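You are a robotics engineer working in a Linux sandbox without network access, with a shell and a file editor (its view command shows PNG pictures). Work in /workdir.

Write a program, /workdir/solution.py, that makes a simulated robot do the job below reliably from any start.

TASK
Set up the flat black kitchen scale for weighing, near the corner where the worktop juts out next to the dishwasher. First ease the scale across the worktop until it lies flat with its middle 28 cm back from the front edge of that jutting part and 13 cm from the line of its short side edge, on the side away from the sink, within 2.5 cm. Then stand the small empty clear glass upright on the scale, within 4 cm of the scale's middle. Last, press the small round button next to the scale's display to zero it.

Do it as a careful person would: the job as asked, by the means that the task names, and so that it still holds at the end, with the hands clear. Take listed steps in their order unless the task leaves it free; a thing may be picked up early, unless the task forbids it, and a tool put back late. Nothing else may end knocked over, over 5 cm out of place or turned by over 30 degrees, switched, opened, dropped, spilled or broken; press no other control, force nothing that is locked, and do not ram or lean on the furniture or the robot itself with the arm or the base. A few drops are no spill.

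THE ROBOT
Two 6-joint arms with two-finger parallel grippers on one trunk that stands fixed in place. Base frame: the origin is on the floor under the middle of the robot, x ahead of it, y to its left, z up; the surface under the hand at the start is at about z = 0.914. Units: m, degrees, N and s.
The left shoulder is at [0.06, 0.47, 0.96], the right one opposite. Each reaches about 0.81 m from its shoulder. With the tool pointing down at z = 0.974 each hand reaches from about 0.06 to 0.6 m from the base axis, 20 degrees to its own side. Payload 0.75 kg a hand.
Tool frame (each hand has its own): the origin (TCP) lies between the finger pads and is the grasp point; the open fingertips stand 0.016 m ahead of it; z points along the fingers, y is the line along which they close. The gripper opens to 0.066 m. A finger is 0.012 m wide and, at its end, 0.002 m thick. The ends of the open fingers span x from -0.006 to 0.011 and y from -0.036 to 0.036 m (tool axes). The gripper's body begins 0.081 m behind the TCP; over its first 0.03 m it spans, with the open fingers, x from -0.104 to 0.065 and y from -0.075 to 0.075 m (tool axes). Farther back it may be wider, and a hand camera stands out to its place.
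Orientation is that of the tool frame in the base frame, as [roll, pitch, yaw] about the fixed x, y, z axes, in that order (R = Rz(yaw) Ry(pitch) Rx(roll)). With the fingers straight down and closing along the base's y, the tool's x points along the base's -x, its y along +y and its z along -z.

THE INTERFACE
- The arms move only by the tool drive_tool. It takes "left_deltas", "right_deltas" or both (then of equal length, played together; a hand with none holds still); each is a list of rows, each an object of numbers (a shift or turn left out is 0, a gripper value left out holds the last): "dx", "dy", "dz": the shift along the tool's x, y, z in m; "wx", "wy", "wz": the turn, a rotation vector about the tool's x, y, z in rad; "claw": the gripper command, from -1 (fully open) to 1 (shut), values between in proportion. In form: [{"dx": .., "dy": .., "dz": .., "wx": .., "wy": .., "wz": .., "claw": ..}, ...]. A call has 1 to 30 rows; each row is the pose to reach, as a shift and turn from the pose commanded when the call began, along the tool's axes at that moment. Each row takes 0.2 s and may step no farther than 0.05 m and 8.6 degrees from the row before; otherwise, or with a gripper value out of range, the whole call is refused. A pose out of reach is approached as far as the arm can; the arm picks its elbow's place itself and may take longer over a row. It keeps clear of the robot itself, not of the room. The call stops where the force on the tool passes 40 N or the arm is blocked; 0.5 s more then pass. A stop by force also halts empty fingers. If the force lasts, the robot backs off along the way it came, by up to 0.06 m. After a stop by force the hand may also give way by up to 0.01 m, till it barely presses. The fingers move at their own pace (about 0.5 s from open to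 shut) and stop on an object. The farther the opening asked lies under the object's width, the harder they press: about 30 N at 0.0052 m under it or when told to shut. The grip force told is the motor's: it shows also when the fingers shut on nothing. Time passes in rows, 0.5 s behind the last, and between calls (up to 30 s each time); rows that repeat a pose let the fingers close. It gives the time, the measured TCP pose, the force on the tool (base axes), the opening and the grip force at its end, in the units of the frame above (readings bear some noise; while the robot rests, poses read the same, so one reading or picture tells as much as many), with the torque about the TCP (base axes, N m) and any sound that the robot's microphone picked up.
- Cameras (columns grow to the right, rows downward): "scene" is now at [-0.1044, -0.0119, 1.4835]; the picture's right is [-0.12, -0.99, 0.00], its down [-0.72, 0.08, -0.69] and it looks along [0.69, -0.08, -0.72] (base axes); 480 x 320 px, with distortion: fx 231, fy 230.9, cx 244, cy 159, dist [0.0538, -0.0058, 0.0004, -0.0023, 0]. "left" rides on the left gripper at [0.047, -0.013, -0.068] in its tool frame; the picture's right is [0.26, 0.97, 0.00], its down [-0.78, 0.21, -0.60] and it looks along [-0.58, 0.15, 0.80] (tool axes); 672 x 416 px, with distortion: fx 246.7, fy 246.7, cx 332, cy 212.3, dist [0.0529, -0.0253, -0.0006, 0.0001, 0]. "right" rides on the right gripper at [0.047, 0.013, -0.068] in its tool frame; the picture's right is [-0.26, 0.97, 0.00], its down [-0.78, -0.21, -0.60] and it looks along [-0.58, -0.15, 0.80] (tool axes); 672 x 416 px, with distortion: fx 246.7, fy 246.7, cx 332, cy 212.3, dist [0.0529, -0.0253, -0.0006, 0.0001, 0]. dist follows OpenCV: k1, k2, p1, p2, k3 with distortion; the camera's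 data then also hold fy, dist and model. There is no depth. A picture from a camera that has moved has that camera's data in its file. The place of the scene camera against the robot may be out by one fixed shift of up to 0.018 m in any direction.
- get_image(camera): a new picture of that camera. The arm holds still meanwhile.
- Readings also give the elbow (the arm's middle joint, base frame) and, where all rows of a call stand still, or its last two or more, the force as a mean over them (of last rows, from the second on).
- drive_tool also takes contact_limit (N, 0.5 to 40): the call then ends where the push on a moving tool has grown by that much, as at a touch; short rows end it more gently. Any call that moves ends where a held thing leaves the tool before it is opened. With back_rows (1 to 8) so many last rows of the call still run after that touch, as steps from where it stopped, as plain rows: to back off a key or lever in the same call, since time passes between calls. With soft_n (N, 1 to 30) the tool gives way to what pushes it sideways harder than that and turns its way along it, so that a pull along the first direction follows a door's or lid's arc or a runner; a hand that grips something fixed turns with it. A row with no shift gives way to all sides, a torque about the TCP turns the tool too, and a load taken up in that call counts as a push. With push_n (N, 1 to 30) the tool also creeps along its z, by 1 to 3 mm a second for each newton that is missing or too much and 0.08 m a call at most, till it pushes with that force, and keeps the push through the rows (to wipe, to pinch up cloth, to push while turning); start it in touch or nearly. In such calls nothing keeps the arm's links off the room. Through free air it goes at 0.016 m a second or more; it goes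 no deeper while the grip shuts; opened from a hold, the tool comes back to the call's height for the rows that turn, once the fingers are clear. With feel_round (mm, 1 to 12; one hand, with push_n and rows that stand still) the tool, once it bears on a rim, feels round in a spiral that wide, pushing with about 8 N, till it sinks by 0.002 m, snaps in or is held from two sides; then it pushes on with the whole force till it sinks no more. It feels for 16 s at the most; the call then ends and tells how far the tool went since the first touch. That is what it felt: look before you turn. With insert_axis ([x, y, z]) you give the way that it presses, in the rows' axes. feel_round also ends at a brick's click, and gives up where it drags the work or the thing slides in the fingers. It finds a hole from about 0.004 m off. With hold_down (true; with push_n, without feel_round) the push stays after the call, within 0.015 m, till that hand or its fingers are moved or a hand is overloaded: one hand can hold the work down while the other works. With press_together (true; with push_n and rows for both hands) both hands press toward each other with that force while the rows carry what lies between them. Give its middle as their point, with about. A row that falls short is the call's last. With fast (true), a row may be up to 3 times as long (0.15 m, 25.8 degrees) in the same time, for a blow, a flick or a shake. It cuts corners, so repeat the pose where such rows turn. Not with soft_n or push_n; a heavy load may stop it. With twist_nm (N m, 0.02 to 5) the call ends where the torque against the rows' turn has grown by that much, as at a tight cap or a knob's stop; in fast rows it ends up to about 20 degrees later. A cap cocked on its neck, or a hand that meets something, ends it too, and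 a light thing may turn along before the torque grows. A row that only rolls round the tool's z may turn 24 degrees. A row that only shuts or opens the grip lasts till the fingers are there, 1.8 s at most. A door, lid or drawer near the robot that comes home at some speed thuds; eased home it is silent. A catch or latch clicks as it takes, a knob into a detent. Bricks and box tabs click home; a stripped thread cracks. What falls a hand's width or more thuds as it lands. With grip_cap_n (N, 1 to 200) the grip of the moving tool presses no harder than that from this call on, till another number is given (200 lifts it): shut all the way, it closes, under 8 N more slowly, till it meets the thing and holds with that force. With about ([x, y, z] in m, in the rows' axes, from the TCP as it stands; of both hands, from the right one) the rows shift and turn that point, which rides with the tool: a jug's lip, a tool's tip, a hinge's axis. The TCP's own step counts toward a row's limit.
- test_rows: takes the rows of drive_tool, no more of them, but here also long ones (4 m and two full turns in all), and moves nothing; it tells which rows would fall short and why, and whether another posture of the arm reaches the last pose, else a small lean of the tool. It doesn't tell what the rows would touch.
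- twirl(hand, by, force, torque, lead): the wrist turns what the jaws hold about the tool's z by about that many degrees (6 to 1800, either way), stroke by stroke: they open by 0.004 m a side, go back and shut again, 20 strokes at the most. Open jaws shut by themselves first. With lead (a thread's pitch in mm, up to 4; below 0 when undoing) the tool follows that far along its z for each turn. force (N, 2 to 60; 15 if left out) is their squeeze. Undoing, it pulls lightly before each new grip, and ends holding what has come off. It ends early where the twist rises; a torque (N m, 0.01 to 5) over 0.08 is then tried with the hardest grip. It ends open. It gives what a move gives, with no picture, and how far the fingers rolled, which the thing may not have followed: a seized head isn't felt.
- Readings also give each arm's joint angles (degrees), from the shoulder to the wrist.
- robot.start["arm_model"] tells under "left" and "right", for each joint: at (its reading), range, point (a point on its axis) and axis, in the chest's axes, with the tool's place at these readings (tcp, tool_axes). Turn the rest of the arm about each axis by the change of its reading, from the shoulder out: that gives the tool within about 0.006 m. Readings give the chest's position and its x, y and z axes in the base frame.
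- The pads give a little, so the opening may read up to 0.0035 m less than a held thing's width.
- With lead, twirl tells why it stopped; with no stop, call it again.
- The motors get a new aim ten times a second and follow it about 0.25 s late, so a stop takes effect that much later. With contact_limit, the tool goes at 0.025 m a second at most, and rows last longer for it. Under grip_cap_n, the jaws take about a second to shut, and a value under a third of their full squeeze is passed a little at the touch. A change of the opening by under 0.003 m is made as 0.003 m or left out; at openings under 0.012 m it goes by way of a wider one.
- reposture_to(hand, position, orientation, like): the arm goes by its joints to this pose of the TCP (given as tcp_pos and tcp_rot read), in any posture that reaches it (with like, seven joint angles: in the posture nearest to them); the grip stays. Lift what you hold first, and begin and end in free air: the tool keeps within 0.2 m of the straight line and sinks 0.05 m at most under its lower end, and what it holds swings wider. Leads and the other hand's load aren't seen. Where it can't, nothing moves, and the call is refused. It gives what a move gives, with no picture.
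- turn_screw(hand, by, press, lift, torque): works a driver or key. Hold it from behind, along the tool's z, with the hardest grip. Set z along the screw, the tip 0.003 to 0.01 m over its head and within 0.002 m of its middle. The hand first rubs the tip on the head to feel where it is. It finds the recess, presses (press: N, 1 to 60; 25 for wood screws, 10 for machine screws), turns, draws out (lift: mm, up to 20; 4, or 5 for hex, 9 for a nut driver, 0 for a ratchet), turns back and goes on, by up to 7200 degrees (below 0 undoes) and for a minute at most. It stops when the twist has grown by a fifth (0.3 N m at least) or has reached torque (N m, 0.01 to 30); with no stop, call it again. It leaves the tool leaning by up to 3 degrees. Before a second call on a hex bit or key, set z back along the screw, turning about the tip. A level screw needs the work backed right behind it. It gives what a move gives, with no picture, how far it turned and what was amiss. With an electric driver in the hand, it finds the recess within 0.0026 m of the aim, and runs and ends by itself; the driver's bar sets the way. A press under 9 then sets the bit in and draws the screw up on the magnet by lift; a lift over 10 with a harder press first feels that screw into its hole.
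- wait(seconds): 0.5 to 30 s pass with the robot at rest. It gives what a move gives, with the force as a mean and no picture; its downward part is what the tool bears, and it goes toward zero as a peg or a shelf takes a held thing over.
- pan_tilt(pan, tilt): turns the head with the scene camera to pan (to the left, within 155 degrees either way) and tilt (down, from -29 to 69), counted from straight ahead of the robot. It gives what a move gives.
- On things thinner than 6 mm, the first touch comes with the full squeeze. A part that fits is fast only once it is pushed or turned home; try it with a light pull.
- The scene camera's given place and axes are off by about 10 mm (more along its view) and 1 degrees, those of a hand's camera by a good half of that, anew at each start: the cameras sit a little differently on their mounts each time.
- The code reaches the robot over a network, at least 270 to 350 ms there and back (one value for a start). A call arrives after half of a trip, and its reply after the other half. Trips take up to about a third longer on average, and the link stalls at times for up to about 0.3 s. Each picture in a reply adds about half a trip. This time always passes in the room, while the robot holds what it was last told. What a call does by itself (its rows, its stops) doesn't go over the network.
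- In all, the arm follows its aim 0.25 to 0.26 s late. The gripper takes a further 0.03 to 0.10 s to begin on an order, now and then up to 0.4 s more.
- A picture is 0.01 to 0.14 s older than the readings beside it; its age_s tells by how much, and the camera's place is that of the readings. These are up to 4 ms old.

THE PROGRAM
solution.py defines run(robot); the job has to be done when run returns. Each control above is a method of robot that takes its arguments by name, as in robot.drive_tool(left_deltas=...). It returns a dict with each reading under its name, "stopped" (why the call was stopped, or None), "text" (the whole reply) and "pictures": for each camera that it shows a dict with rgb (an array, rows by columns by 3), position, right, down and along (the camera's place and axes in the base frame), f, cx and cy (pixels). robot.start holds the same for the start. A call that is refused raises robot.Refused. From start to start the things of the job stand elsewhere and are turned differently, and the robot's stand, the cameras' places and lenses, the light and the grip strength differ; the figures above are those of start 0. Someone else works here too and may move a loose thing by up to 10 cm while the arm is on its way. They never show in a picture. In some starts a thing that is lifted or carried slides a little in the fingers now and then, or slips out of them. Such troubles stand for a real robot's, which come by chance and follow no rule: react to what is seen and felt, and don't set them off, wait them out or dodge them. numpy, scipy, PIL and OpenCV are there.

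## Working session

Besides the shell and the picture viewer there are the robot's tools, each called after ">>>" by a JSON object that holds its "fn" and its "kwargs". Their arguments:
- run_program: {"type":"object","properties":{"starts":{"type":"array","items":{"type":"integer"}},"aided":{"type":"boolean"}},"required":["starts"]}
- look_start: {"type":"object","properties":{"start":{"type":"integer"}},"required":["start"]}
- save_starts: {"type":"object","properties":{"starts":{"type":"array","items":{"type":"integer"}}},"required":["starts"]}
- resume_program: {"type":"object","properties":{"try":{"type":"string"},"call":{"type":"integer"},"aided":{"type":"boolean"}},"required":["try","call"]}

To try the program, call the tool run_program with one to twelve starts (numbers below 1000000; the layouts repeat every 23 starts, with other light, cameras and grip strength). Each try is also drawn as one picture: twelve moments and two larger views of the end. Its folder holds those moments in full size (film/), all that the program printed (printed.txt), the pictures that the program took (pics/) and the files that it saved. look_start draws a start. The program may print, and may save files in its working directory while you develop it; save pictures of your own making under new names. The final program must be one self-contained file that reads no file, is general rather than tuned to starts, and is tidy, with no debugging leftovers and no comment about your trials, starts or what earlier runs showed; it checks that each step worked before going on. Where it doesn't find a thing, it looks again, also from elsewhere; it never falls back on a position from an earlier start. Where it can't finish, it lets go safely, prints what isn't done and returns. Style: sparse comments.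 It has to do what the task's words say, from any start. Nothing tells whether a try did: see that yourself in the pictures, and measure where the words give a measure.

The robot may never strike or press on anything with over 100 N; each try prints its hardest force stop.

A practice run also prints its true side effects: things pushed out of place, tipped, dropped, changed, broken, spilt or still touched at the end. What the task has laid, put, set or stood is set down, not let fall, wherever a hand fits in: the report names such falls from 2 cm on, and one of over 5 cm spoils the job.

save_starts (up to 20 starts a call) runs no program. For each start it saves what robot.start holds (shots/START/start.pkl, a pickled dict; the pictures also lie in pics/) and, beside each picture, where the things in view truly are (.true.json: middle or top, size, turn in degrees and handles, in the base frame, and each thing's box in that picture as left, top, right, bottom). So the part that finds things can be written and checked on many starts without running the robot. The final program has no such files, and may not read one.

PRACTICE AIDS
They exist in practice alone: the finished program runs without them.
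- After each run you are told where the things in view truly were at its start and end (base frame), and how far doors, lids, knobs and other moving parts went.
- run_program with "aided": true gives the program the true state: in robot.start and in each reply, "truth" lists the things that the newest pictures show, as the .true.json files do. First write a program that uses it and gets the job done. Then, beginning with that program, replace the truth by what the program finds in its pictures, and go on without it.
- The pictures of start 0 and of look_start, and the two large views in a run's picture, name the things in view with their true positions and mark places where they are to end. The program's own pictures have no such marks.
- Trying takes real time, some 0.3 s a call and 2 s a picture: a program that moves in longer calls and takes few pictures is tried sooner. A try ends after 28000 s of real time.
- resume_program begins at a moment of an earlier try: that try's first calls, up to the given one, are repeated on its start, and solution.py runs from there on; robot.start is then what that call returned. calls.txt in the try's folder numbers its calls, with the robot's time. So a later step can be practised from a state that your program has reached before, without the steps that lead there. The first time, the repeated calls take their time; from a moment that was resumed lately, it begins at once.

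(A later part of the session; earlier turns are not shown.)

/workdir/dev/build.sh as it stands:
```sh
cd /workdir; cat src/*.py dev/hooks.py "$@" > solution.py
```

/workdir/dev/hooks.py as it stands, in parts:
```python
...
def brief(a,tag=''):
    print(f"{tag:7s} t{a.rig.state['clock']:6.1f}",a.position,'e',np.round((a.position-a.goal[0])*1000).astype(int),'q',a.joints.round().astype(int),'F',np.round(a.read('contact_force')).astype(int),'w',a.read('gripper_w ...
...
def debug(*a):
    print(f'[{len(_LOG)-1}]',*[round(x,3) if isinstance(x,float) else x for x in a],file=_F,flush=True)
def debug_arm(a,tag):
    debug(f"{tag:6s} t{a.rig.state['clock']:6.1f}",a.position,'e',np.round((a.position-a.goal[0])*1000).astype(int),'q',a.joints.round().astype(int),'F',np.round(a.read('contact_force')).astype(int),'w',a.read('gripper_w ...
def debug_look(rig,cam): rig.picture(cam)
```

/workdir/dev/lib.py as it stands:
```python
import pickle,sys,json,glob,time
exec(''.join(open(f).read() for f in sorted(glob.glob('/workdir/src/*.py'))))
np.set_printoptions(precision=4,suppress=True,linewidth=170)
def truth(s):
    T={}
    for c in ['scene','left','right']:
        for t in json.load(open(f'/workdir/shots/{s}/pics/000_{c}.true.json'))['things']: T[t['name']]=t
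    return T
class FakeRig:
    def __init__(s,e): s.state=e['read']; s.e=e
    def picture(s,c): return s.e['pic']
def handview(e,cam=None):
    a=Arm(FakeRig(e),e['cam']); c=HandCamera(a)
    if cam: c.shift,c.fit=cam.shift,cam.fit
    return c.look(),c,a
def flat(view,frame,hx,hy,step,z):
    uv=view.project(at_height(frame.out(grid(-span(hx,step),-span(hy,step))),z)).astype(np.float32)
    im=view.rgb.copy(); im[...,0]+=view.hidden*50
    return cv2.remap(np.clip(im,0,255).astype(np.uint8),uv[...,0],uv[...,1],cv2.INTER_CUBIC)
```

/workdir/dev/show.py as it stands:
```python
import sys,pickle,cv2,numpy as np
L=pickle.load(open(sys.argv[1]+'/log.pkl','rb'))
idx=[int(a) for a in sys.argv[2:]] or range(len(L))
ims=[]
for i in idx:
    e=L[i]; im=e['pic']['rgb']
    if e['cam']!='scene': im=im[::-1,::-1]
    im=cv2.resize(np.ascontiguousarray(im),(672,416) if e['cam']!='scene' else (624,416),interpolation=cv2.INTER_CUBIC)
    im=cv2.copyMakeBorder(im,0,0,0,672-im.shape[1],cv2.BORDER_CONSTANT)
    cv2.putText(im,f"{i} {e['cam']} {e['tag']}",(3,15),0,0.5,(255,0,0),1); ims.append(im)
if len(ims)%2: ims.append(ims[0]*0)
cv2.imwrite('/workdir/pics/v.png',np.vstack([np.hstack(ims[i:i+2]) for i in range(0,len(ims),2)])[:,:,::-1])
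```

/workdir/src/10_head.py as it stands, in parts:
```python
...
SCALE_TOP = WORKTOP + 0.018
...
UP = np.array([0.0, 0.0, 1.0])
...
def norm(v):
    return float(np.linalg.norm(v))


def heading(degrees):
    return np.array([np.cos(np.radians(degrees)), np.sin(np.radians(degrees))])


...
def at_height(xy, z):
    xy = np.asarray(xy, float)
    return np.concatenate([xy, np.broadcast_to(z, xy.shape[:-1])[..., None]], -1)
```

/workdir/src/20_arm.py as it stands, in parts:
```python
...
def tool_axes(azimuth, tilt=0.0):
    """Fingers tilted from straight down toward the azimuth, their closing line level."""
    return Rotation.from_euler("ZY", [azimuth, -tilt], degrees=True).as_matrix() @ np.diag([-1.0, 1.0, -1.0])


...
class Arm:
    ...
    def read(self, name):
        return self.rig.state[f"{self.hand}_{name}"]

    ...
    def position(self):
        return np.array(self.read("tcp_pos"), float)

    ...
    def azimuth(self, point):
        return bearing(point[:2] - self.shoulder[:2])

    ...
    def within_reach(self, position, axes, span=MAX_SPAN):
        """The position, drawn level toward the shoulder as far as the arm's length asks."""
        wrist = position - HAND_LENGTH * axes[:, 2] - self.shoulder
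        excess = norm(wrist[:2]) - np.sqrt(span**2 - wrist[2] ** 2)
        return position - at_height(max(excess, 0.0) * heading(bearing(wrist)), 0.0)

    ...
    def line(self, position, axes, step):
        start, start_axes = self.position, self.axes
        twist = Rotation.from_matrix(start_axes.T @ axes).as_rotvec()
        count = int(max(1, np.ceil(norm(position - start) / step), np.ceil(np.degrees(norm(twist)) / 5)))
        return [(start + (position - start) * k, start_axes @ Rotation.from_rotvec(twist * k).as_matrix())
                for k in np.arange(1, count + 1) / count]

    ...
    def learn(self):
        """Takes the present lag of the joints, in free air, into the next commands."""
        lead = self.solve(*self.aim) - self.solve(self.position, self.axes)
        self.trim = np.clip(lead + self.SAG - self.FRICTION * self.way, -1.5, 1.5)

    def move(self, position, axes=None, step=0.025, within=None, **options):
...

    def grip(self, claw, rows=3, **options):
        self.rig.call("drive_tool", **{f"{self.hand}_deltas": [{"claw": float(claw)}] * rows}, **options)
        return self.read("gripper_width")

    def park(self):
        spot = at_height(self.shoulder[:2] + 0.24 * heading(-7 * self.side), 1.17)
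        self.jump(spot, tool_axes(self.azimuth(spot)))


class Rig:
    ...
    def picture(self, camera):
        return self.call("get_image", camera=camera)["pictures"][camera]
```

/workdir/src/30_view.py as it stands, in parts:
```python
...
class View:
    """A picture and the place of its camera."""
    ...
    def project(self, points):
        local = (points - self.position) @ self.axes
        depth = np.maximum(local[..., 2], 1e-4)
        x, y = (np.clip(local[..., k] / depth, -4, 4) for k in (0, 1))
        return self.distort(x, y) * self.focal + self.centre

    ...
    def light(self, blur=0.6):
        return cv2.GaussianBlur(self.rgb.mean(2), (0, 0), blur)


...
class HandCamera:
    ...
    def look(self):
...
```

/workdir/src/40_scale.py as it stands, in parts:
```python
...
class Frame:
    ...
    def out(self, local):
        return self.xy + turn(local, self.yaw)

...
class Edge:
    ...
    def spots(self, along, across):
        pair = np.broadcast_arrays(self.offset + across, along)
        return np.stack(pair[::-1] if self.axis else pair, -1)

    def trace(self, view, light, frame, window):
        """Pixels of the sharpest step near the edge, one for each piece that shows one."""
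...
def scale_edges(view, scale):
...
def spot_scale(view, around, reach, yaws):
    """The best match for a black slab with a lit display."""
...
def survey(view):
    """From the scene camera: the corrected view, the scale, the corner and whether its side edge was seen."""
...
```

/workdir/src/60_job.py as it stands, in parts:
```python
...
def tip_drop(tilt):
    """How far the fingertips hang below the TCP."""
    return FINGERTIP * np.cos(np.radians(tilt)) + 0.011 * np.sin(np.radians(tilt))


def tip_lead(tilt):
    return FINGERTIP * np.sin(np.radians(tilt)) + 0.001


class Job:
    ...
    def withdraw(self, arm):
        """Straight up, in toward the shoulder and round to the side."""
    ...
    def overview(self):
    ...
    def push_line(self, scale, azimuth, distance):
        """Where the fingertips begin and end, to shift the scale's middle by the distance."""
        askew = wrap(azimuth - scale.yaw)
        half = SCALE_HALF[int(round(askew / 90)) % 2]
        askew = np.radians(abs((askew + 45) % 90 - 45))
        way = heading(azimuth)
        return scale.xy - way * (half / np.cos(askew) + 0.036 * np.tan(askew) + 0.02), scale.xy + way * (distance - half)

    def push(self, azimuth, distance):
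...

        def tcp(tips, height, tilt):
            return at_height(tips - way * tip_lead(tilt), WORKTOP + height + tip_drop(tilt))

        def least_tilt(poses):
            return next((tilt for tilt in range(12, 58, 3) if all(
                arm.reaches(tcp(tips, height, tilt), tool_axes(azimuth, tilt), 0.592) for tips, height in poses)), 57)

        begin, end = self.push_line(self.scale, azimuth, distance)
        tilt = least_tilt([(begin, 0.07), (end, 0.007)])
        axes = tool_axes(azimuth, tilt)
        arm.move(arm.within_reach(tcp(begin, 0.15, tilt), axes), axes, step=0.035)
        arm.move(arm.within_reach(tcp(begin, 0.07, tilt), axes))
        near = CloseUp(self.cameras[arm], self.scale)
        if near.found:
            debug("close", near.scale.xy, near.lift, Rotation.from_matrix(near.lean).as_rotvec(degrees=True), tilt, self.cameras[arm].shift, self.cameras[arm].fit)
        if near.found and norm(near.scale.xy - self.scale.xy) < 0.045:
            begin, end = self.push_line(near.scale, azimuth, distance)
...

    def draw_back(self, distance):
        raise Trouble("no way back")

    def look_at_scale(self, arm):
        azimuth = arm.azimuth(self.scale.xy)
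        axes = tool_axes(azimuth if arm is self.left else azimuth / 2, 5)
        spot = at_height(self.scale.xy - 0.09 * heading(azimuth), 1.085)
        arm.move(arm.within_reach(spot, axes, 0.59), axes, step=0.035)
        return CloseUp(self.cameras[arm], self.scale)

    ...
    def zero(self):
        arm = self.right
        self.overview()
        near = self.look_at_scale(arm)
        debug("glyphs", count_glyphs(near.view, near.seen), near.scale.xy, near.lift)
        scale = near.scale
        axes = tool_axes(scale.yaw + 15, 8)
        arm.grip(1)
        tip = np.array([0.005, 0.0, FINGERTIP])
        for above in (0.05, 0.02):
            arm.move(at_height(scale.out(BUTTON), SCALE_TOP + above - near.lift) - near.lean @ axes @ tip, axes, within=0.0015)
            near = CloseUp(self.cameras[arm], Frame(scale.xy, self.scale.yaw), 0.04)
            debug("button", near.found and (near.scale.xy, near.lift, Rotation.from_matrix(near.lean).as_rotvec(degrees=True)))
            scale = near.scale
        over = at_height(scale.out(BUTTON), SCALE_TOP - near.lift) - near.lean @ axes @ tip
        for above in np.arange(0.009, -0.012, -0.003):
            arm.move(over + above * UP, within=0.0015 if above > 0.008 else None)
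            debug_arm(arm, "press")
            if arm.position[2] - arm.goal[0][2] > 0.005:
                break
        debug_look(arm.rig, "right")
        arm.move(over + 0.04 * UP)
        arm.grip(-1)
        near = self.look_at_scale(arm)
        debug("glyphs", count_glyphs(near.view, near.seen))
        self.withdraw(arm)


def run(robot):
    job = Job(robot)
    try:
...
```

```bash
cd /workdir; python3 - <<'E'
exec(open('/workdir/dev/lib.py').read())
T=truth(0)
for k in ['kitchen scale','near end of the bench','juice glass','kitchen scale tare button']: print(T[k])
E
```

```text
{'name': 'kitchen scale', 'centre': [0.443, -0.05, 0.923], 'size': [0.17, 0.22, 0.018], 'yaw': -90.0, 'tilt': 0, 'foot_top_z': [0.914, 0.932], 'box': [385, 74, 600, 274]}
{'name': 'near end of the bench', 'top': [0.655, -0.045, 0.914], 'size': [0.35, 0.36], 'yaw': -90.0}
{'name': 'juice glass', 'centre': [0.614, 0.191, 0.952], 'size': [0.062, 0.06, 0.075], 'yaw': -112.0, 'tilt': 0, 'foot_top_z': [0.914, 0.989], 'box': [607, 266, 706, 335]}
{'name': 'kitchen scale tare button', 'centre': [0.357, -0.105, 0.933], 'handles': [[0.357, -0.105, 0.935]], 'moves': 'slides', 'axis': [0.0, 0.0, -1.0], 'now': -0.0, 'shut_open': [0.0, 0.002], 'box': [409, 123, 430, 143]}
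```

```bash
cd /workdir; cat > dev/t6.py <<'E'
exec(open('/workdir/dev/lib.py').read())
np.set_printoptions(precision=3)
for s in range(23):
    T=truth(s)
    b=np.array(T['near end of the bench']['top'][:2]); sc=np.array(T['kitchen scale']['centre'][:2]); g=np.array(T['juice glass']['centre'][:2]) if 'juice glass' in T else None; goal=b+[-.155,-.075]
    print(s,'goal',goal,'err',goal-sc,'glass-scale',None if g is None else g-sc,'glass-bench',None if g is None else g-b)
E
python3 dev/t6.py
```

```text
0 goal [ 0.5  -0.12] err [ 0.057 -0.07 ] glass-scale [0.171 0.241] glass-bench [-0.041  0.236]
1 goal [ 0.5  -0.12] err [ 0.136 -0.054] glass-scale [0.259 0.269] glass-bench [-0.032  0.248]
2 goal [ 0.55 -0.12] err [ 0.107 -0.043] glass-scale [0.187 0.255] glass-bench [-0.075  0.223]
3 goal [ 0.5  -0.17] err [ 0.144 -0.017] glass-scale [0.16  0.288] glass-bench [-0.139  0.23 ]
4 goal [ 0.5  -0.12] err [ 0.121 -0.006] glass-scale [0.147 0.282] glass-bench [-0.129  0.213]
5 goal [ 0.6  -0.12] err [ 0.141 -0.041] glass-scale [0.174 0.285] glass-bench [-0.122  0.251]
6 goal [ 0.5  -0.12] err [ 0.156 -0.004] glass-scale [0.202 0.3  ] glass-bench [-0.109  0.229]
7 goal [ 0.5  -0.12] err [ 0.172 -0.033] glass-scale [0.271 0.286] glass-bench [-0.056  0.244]
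8 goal [ 0.5  -0.12] err [ 0.108 -0.031] glass-scale [0.116 0.312] glass-bench [-0.147  0.268]
9 goal [ 0.5  -0.12] err [0.144 0.049] glass-scale [0.23  0.326] glass-bench [-0.069  0.202]
10 goal [ 0.55 -0.07] err [ 0.13  -0.047] glass-scale [0.252 0.213] glass-bench [-0.033  0.185]
11 goal [ 0.55 -0.07] err [ 0.11  -0.036] glass-scale [0.143 0.27 ] glass-bench [-0.122  0.231]
12 goal [ 0.55 -0.12] err [ 0.091 -0.018] glass-scale [0.156 0.296] glass-bench [-0.09   0.239]
13 goal [ 0.55 -0.12] err [ 0.074 -0.028] glass-scale [0.088 0.259] glass-bench [-0.141  0.212]
14 goal [ 0.55 -0.07] err [0.175 0.074] glass-scale [0.3   0.403] glass-bench [-0.03   0.254]
15 goal [ 0.5  -0.07] err [0.18  0.045] glass-scale [0.248 0.299] glass-bench [-0.087  0.179]
16 goal [ 0.55 -0.12] err [ 0.17  -0.047] glass-scale [0.246 0.228] glass-bench [-0.079  0.2  ]
17 goal [ 0.5  -0.17] err [ 0.179 -0.048] glass-scale [0.242 0.208] glass-bench [-0.092  0.181]
18 goal [ 0.5  -0.12] err [ 0.175 -0.059] glass-scale [0.179 0.214] glass-bench [-0.151  0.198]
19 goal [ 0.5  -0.12] err [ 0.103 -0.003] glass-scale [0.127 0.25 ] glass-bench [-0.131  0.178]
20 goal [ 0.5  -0.12] err [0.153 0.067] glass-scale [0.194 0.337] glass-bench [-0.114  0.195]
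21 goal [ 0.5  -0.17] err [ 0.128 -0.006] glass-scale [0.135 0.344] glass-bench [-0.148  0.275]
22 goal [ 0.5  -0.17] err [ 0.135 -0.022] glass-scale [0.173 0.235] glass-bench [-0.117  0.182]
```

```bash
cd /workdir; cat > dev/e5.py <<'E'
def run(robot):
    job=Job(robot); job.left.park(); job.right.park(); job.cameras[job.right].look()
    job.overview(); arm=job.right
    def tr():
        job.rig.picture('scene'); t=_TRUTH['kitchen scale']; return np.array(t['centre']),t['yaw'],t['tilt']
    near=job.look_at_scale(arm); print(near.found,near.scale.xy,near.lift,tr())
    xy=near.scale.xy+[-.01,0]
    az=arm.azimuth(xy)-10; tilt=30; axes=tool_axes(az,tilt)
    def tcp(xy,h): return at_height(xy-heading(az)*tip_lead(tilt),SCALE_TOP+h+tip_drop(tilt))
    arm.move(tcp(xy,.04),axes); arm.move(tcp(xy,.015),within=.002); brief(arm,'above')
    for h in np.arange(.011,-.02,-.003):
        arm.move(tcp(xy,h)); brief(arm,'down')
        if arm.position[2]-arm.goal[0][2]>.003: break
    z=arm.position[2]
    for depth,d in ((.004,(0.02,0)),(.007,(0,-.02)),(.010,(0.02,0)),(.010,(0,-.02)),(.010,(-.03,0)),(.014,(0,.02)),(.014,(-.02,0))):
        p=arm.position.copy(); a=tr()
        arm.move(at_height(p[:2],z-depth)); brief(arm,'press')
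        arm.move(at_height(p[:2]+d,z-depth),step=.005); brief(arm,'drag'); b=tr()
        job.rig.picture('right')
        print(depth,d,'hand',arm.position-p,'scale',b[0]-a[0],b[1:])
    arm.move(arm.position+.03*UP); job.withdraw(arm)
E
sh dev/build.sh dev/e5.py
```

```text
(no output)
```

>>> {"fn": "run_program", "kwargs": {"starts": [0], "aided": true}}

```text
start 0: the program ran to its end; ended at 68 s after 56 calls; force stops 0; side effects: none; picture: runs/010_start0/film.png
truly, at the start (base frame, m): kitchen scale middle [0.443, -0.05, 0.923], turned -90.0 degrees; near end of the bench top [0.655, -0.045, 0.914], turned -90.0 degrees; juice glass middle [0.614, 0.191, 0.952], turned -112.0 degrees; kitchen scale tare button middle [0.357, -0.105, 0.933], slid to -0.0 (shut 0.0, open 0.002); dishwasher start button middle [0.377, 0.182, 0.808], slid to -0.0 (shut 0.0, open 0.003); dishwasher quick button middle [0.377, 0.24, 0.808], slid to -0.0 (shut 0.0, open 0.003); dishwasher power button middle [0.377, 0.298, 0.808], slid to -0.0 (shut 0.0, open 0.003); used dinner plate middle [0.615, -0.36, 0.926], turned -90.0 degrees; cutlery drawer middle [0.526, -0.289, 0.751], slid to 0.0 (shut 0.0, open 0.59); spray trigger middle [0.715, 0.165, 1.144], turned to -0.0 degrees (shut 0.0, open 22.0)
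truly, at the end (base frame, m): kitchen scale middle [0.444, -0.05, 0.923], turned -90.0 degrees; near end of the bench top [0.655, -0.045, 0.914], turned -90.0 degrees; juice glass middle [0.614, 0.191, 0.952], turned -112.0 degrees; kitchen scale tare button middle [0.358, -0.105, 0.933], slid to -0.0 (shut 0.0, open 0.002); salad spinner bowl middle [0.588, 0.442, 0.984], turned -90.0 degrees; salad spinner basket middle [0.588, 0.442, 0.977], turned -90.0 degrees; used cereal bowl middle [0.56, -0.6, 0.948], turned -90.0 degrees; dishwasher power button middle [0.377, 0.298, 0.808], slid to -0.0 (shut 0.0, open 0.003); striped tea towel middle [0.478, 0.698, 0.929], its own corners [[0.507, 0.805, 0.843], [0.314, 0.666, 0.861], [0.511, 0.6, 0.921], [0.376, 0.711, 0.941]], 25% lying open; used dinner plate middle [0.615, -0.36, 0.926], turned -90.0 degrees; dishwasher quick button middle [0.377, 0.24, 0.808], slid to -0.0 (shut 0.0, open 0.003); frying pan middle [0.699, 0.52, 0.986], turned 77.0 degrees; used coffee mug middle [0.54, -0.76, 0.961], turned -130.0 degrees; dishwasher start button middle [0.377, 0.182, 0.808], slid to -0.0 (shut 0.0, open 0.003); printed drying mat middle [0.666, 0.503, 0.917], turned -90.0 degrees
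truly, parts that move: kitchen scale tare button slides from 0 (shut) to 2 (open) mm: -0 at the start, -0 to -0 on the way, -0 at the end; dishwasher start button slides from 0 (shut) to 3 (open) mm: -0 at the start, -0 to -0 on the way, -0 at the end; dishwasher quick button slides from 0 (shut) to 3 (open) mm: -0 at the start, -0 to -0 on the way, -0 at the end; dishwasher power button slides from 0 (shut) to 3 (open) mm: -0 at the start, -0 to -0 on the way, -0 at the end; cutlery drawer slides from 0 (shut) to 590 (open) mm: 0 at the start, 0 to 0 on the way, 0 at the end; spray trigger turns from 0 (shut) to 22 (open) degrees: -0 at the start, -0 to -0 on the way, -0 at the end; utensil drawer slides from 0 (shut) to 590 (open) mm: 0 at the start, 0 to 0 on the way, 0 at the end
2] e [1 0 0] q [51 22 84 -9 45 17] F [1 1 5] w 0.066
down    t  22.4 [ 0.4227 -0.0528  0.9594] e [1 0 0] q [51 22 84 -9 45 17] F [1 2 6] w 0.066
down    t  23.4 [ 0.4222 -0.0527  0.9566] e [0 0 0] q [51 22 85 -9 44 17] F [0 1 6] w 0.066
down    t  24.5 [ 0.4224 -0.0524  0.9539] e [1 0 1] q [51 22 85 -9 44 17] F [1 2 6] w 0.066
down    t  25.5 [ 0.4228 -0.052   0.9528] e [1 1 2] q [51 22 85 -9 43 17] F [1 1 8] w 0.0659
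down    t  26.6 [ 0.423  -0.0513  0.9527] e [1 1 5] q [51 22 86 -9 42 17] F [ 3  3 10] w 0.0658
press   t  28.2 [ 0.4233 -0.0513  0.953 ] e [0 0 4] q [51 22 85 -9 43 18] F [-11 -13   1] w 0.066
drag    t  30.2 [ 0.4417 -0.0508  0.9531] e [-1  1  4] q [50 25 81 -8 44 15] F [-12 -12   1] w 0.066
0.004 (0.02, 0) hand [0.0187 0.0005 0.0004] scale [0.001 0.001 0.   ] (-90.0, 0)
press   t  33.0 [ 0.4432 -0.0499  0.9527] e [2 1 7] q [50 25 81 -8 44 15] F [-1  0 13] w 0.0659
drag    t  34.8 [ 0.4418 -0.0657  0.9526] e [0 5 7] q [48 22 86 -7 41 14] F [11 16  5] w 0.066
0.007 (0, -0.02) hand [ 0.0001 -0.0149 -0.0005] scale [ 0.    -0.002  0.   ] (-90.0, 0)
press   t  37.5 [ 0.4429 -0.0662  0.9529] e [ 1 -1 10] q [48 22 86 -7 42 14] F [-12 -13   6] w 0.066
drag    t  39.3 [ 0.4592 -0.0634  0.953 ] e [-3  2 10] q [47 25 81 -6 43 11] F [-14 -10   6] w 0.066
0.01 (0.02, 0) hand [0.0174 0.0023 0.0004] scale [0.002 0.001 0.   ] (-90.0, 0)
press   t  42.0 [ 0.4611 -0.0627  0.9529] e [ 2  1 10] q [47 25 81 -6 43 12] F [-12 -12   6] w 0.066
drag    t  43.9 [ 0.4591 -0.0775  0.9526] e [ 0  6 10] q [46 22 85 -5 41 10] F [10 15  5] w 0.066
0.01 (0, -0.02) hand [-0.0001 -0.0141 -0.0004] scale [ 0.    -0.001  0.   ] (-90.0, 0)
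press   t  46.6 [ 0.4602 -0.0775  0.9531] e [ 1  0 10] q [46 23 84 -5 42 10] F [-12 -13   5] w 0.066
drag    t  48.9 [ 0.4372 -0.0793  0.9529] e [ 8 -2 10] q [48 20 90 -8 40 15] F [14 11  5] w 0.0656
0.01 (-0.03, 0) hand [-0.0219 -0.0018  0.0003] scale [-0.002 -0.001  0.   ] (-90.0, 0)
press   t  51.5 [ 0.438  -0.0778  0.9527] e [ 1  2 14] q [48 20 89 -7 40 14] F [-13 -12   8] w 0.0659
drag    t  53.3 [ 0.4419 -0.0616  0.9529] e [ 5 -2 14] q [49 23 85 -8 42 15] F [-10 -17   8] w 0.0655
0.014 (0, 0.02) hand [0.0047 0.0177 0.    ] scale [0.    0.002 0.   ] (-90.0, 0)
press   t  56.0 [ 0.4432 -0.0606  0.9526] e [ 1  1 14] q [49 23 84 -8 42 15] F [-12 -12  11] w 0.0658
drag    t  58.0 [ 0.4309 -0.063   0.9527] e [ 9 -1 14] q [ 50  21  88 -10  40  18] F [15 12  7] w 0.0656
0.014 (-0.02, 0) hand [-0.011  -0.0014 -0.0002] scale [0. 0. 0.] (-90.0, 0)
```

```bash
cd /workdir; python3 dev/show.py runs/010_start0 2 6 9 12 15 21
```

```text
(no output)
```

View /workdir/pics/v.png

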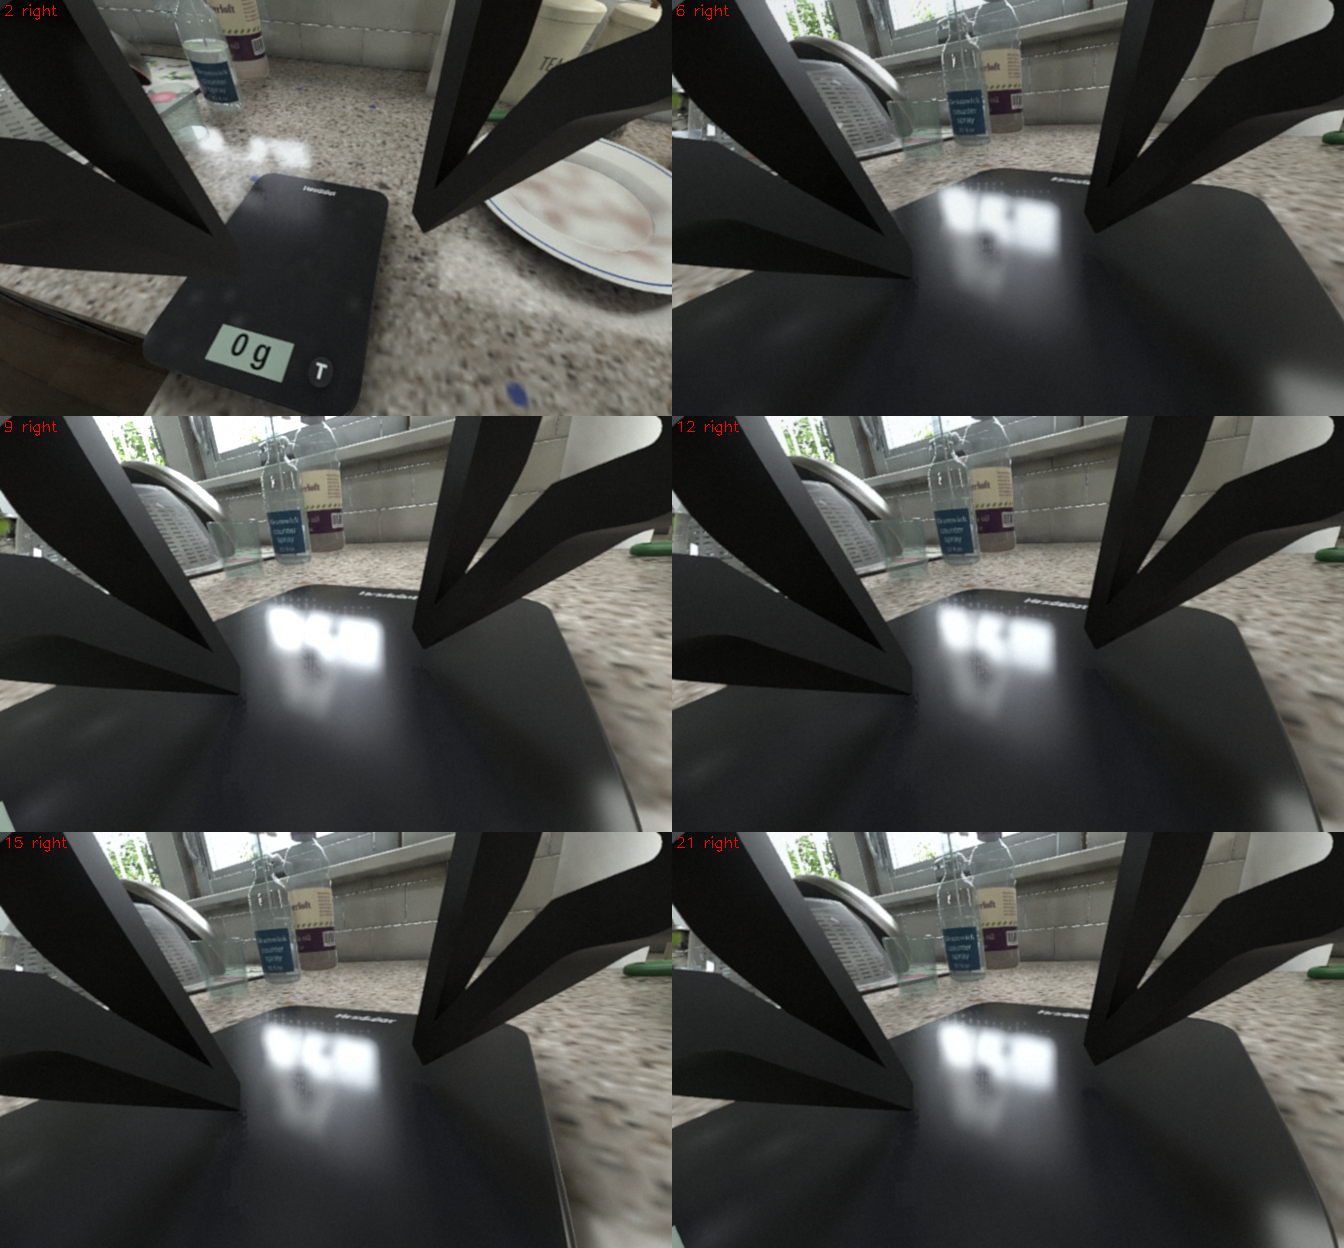

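```bash
cd /workdir
python3 - <<'E'
s=open('src/60_job.py').read()
a=s.index("        begin, end = self.push_line(self.scale, azimuth, distance)\n")
b=s.index("    def draw_back")
s=s[:a]+'''        near = self.look_at_scale(arm)
        debug("close", near.found and (near.scale.xy, near.lift), self.cameras[arm].shift, self.cameras[arm].fit)
        if near.found and norm(near.scale.xy - self.scale.xy) < 0.045:
            begin, end = self.push_line(near.scale, azimuth, distance)
            tilt = least_tilt([(begin, 0.03), (end, 0.0)])
            axes = tool_axes(azimuth, tilt)
            arm.move(arm.within_reach(tcp(begin, 0.12, tilt), axes), axes)
            arm.move(tcp(begin, 0.034, tilt), within=0.003)
            touch = arm.feel_down(0.05)
            debug_arm(arm, "touch")
            floor = touch - tcp(begin, 0.0, tilt)[2]
            debug("floor", floor, tilt)
            if floor + near.lift < 0.01:
                arm.move(tcp(begin, floor + 0.005, tilt))
                count = int(np.ceil(norm(end - begin) / 0.03))
                for k in range(1, count + 1):
                    spot = tcp(begin + (end - begin) * k / count, floor + 0.005, tilt)
                    arrived = arm.move(arm.within_reach(spot, axes), step=0.008)
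                    debug_arm(arm, "push")
                    if not arrived or norm(arm.position - spot) > 0.02:
                        break
                    arm.learn()
                debug_look(self.rig, "scene")
            arm.move(arm.position + at_height(-0.015 * way, 0.012))
        self.withdraw(arm)

'''+s[b:]
open('src/60_job.py','w').write(s)
s=open('src/20_arm.py').read()
s=s.replace('''    def grip(self''','''    def feel_down(self, depth, lag=0.004):
        """Sinks in small steps until the tool stays behind its aim; gives the height that it got to."""
        start = self.goal[0]
        for sunk in np.arange(0.004, depth, 0.004):
            if not self.move(start - sunk * UP) or self.position[2] - self.goal[0][2] > lag:
                break
        return self.position[2]

    def grip(self''')
open('src/20_arm.py','w').write(s)
E
sh dev/build.sh
```

```text
(no output)
```

>>> {"fn": "run_program", "kwargs": {"starts": [0], "aided": true}}

```text
start 0: the program ran to its end; ended at 133 s after 49 calls; force stops 0; side effects: none; picture: runs/011_start0/film.png
truly, at the start (base frame, m): kitchen scale middle [0.443, -0.05, 0.923], turned -90.0 degrees; near end of the bench top [0.655, -0.045, 0.914], turned -90.0 degrees; juice glass middle [0.614, 0.191, 0.952], turned -112.0 degrees; kitchen scale tare button middle [0.357, -0.105, 0.933], slid to -0.0 (shut 0.0, open 0.002); dishwasher start button middle [0.377, 0.182, 0.808], slid to -0.0 (shut 0.0, open 0.003); dishwasher quick button middle [0.377, 0.24, 0.808], slid to -0.0 (shut 0.0, open 0.003); dishwasher power button middle [0.377, 0.298, 0.808], slid to -0.0 (shut 0.0, open 0.003); used dinner plate middle [0.615, -0.36, 0.926], turned -90.0 degrees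; cutlery drawer middle [0.526, -0.289, 0.751], slid to 0.0 (shut 0.0, open 0.59); spray trigger middle [0.715, 0.165, 1.144], turned to -0.0 degrees (shut 0.0, open 22.0)
truly, at the end (base frame, m): kitchen scale middle [0.443, -0.05, 0.923], turned -90.0 degrees; near end of the bench top [0.655, -0.045, 0.914], turned -90.0 degrees; juice glass middle [0.614, 0.191, 0.952], turned -112.0 degrees; kitchen scale tare button middle [0.357, -0.105, 0.933], slid to -0.0 (shut 0.0, open 0.002); salad spinner bowl middle [0.588, 0.442, 0.984], turned -90.0 degrees; salad spinner basket middle [0.588, 0.442, 0.977], turned -90.0 degrees; used cereal bowl middle [0.56, -0.6, 0.948], turned -90.0 degrees; dishwasher power button middle [0.377, 0.298, 0.808], slid to -0.0 (shut 0.0, open 0.003); striped tea towel middle [0.478, 0.698, 0.929], its own corners [[0.507, 0.805, 0.843], [0.314, 0.666, 0.861], [0.511, 0.6, 0.921], [0.376, 0.711, 0.941]], 25% lying open; used dinner plate middle [0.615, -0.36, 0.926], turned -90.0 degrees; dishwasher quick button middle [0.377, 0.24, 0.808], slid to -0.0 (shut 0.0, open 0.003); frying pan middle [0.699, 0.52, 0.986], turned 77.0 degrees; printed drying mat middle [0.666, 0.503, 0.917], turned -90.0 degrees; dishwasher start button middle [0.377, 0.182, 0.808], slid to -0.0 (shut 0.0, open 0.003); used coffee mug middle [0.54, -0.76, 0.961], turned -130.0 degrees
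truly, parts that move: kitchen scale tare button slides from 0 (shut) to 2 (open) mm: -0 at the start, -0 to -0 on the way, -0 at the end; dishwasher start button slides from 0 (shut) to 3 (open) mm: -0 at the start, -0 to -0 on the way, -0 at the end; dishwasher quick button slides from 0 (shut) to 3 (open) mm: -0 at the start, -0 to -0 on the way, -0 at the end; dishwasher power button slides from 0 (shut) to 3 (open) mm: -0 at the start, -0 to -0 on the way, -0 at the end; cutlery drawer slides from 0 (shut) to 590 (open) mm: 0 at the start, 0 to 0 on the way, 0 at the end; spray trigger turns from 0 (shut) to 22 (open) degrees: -0 at the start, -0 to -0 on the way, -0 at the end
Not done: the scale is not at its place
```

```bash
cd /workdir; cat $(ls -d runs/*|tail -1)/dbg.txt
```

```text
[1] scale error [ 0.0415 -0.0571] -1.363 True
[2] close False [0.003  0.0053 0.0086] 0.612
[3] scale error [ 0.0415 -0.0568] -1.224 True
[4] close False [0.003  0.0053 0.0086] 0.612
[5] scale error [ 0.0418 -0.0571] -1.385 True
[6] close False [0.003  0.0053 0.0086] 0.612
[7] scale error [ 0.0403 -0.0548] 0.476 True
[8] close False [0.003  0.0053 0.0086] 0.612
[9] scale error [ 0.0413 -0.0564] -0.795 True
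[10] close False [0.003  0.0053 0.0086] 0.612
[11] scale error [ 0.0416 -0.0572] -1.377 True
[12] close False [0.0029 0.0053 0.0088] 0.618
[13] scale error [ 0.0418 -0.0571] -1.466 True
[14] close False [0.0029 0.0053 0.0088] 0.618
[15] scale error [ 0.0417 -0.057 ] -1.473 True
[16] close False [0.0029 0.0053 0.0088] 0.618
[17] scale error [ 0.0418 -0.057 ] -1.492 True
[18] close False [0.0029 0.0053 0.0088] 0.618
```

```bash
cd /workdir; python3 dev/show.py runs/011_start0 1 2; python3 - <<'E'
exec(open('/workdir/dev/lib.py').read())
for r in ('009','010','011'):
    L=pickle.load(open(f'runs/{r}_start0/log.pkl','rb')); e=L[1]; print(e['read']['head pan, tilt'],e['pic']['position'],e['pic']['along'],e['pic']['f'])
    v,s,c,_=survey(View(e['pic'])); print(s.xy,s.yaw,c.xy,c.yaw,v.position)
E
```

```text
[-1.9, 47.1] [-0.1049 -0.0034  1.4819] [ 0.6807 -0.023  -0.7322] 231.0
[ 0.4363 -0.0423] 1.3453386606462123 [0.213 0.013] 1.2149933874926169 [-0.1049 -0.0034  1.4605]
[-2.0, 47.0] [-0.1048 -0.0036  1.482 ] [ 0.6814 -0.024  -0.7315] 231.0
[ 0.4387 -0.0405] 1.317629122383636 [0.2146 0.0157] 1.0765048019171142 [-0.1048 -0.0036  1.4617]
[-2.1, 47.0] [-0.1048 -0.0037  1.4821] [ 0.682  -0.0247 -0.731 ] 231.0
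[ 0.4962 -0.0492] -1.3625891920354194 [0.2566 0.0197] 0.9420108987701283 [-0.1048 -0.0037  1.4965]
```

View /workdir/pics/v.png

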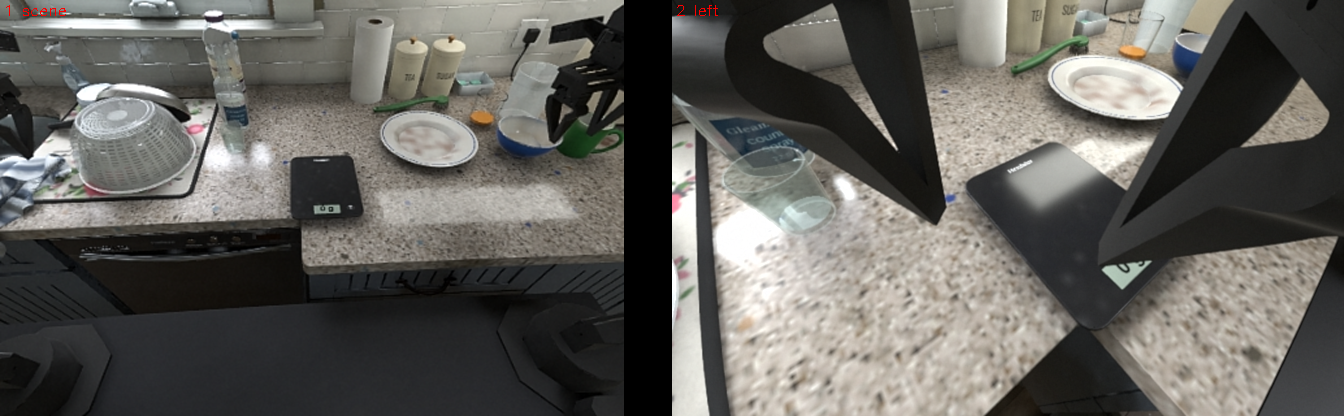

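```bash
cd /workdir; cat > dev/t7.py <<'E'
exec(open('/workdir/dev/lib.py').read())
L=pickle.load(open(f'runs/011_start0/log.pkl','rb'))
v=View(L[1]['pic'])
r=spot_scale(v,np.array([.45,-.1]),.3,np.arange(-180,180,6)); print(r.xy,r.yaw)
_fe=fit_edges
def fit_edges(*a):
    o=_fe(*a); print('shares',o[2]); return o
v2,s,c,_=survey(v)
ims=[]
for vv,f in ((v,r),(v2,s)):
    im=cv2.resize(v.rgb.astype(np.uint8),None,fx=5,fy=5,interpolation=cv2.INTER_CUBIC)
    for e in scale_edges(vv,f):
        p=vv.project(at_height(f.out(e.spots(np.array(e.stretch),0)),e.z))*5+2
        cv2.line(im,tuple(np.int32(p[0])),tuple(np.int32(p[1])),(255,0,0),1)
        for q in e.trace(vv,v.light(),f,.008)*5+2: cv2.circle(im,tuple(np.int32(q)),2,(0,255,0),-1)
    ims.append(im[500:1150,1000:1600])
cv2.imwrite('pics/v.png',np.hstack(ims)[...,::-1])
E
python3 dev/t7.py
```

```text
[ 0.49  -0.044] 0.0
shares [np.float64(0.6136363636363636), np.float64(0.9117647058823529)]
```

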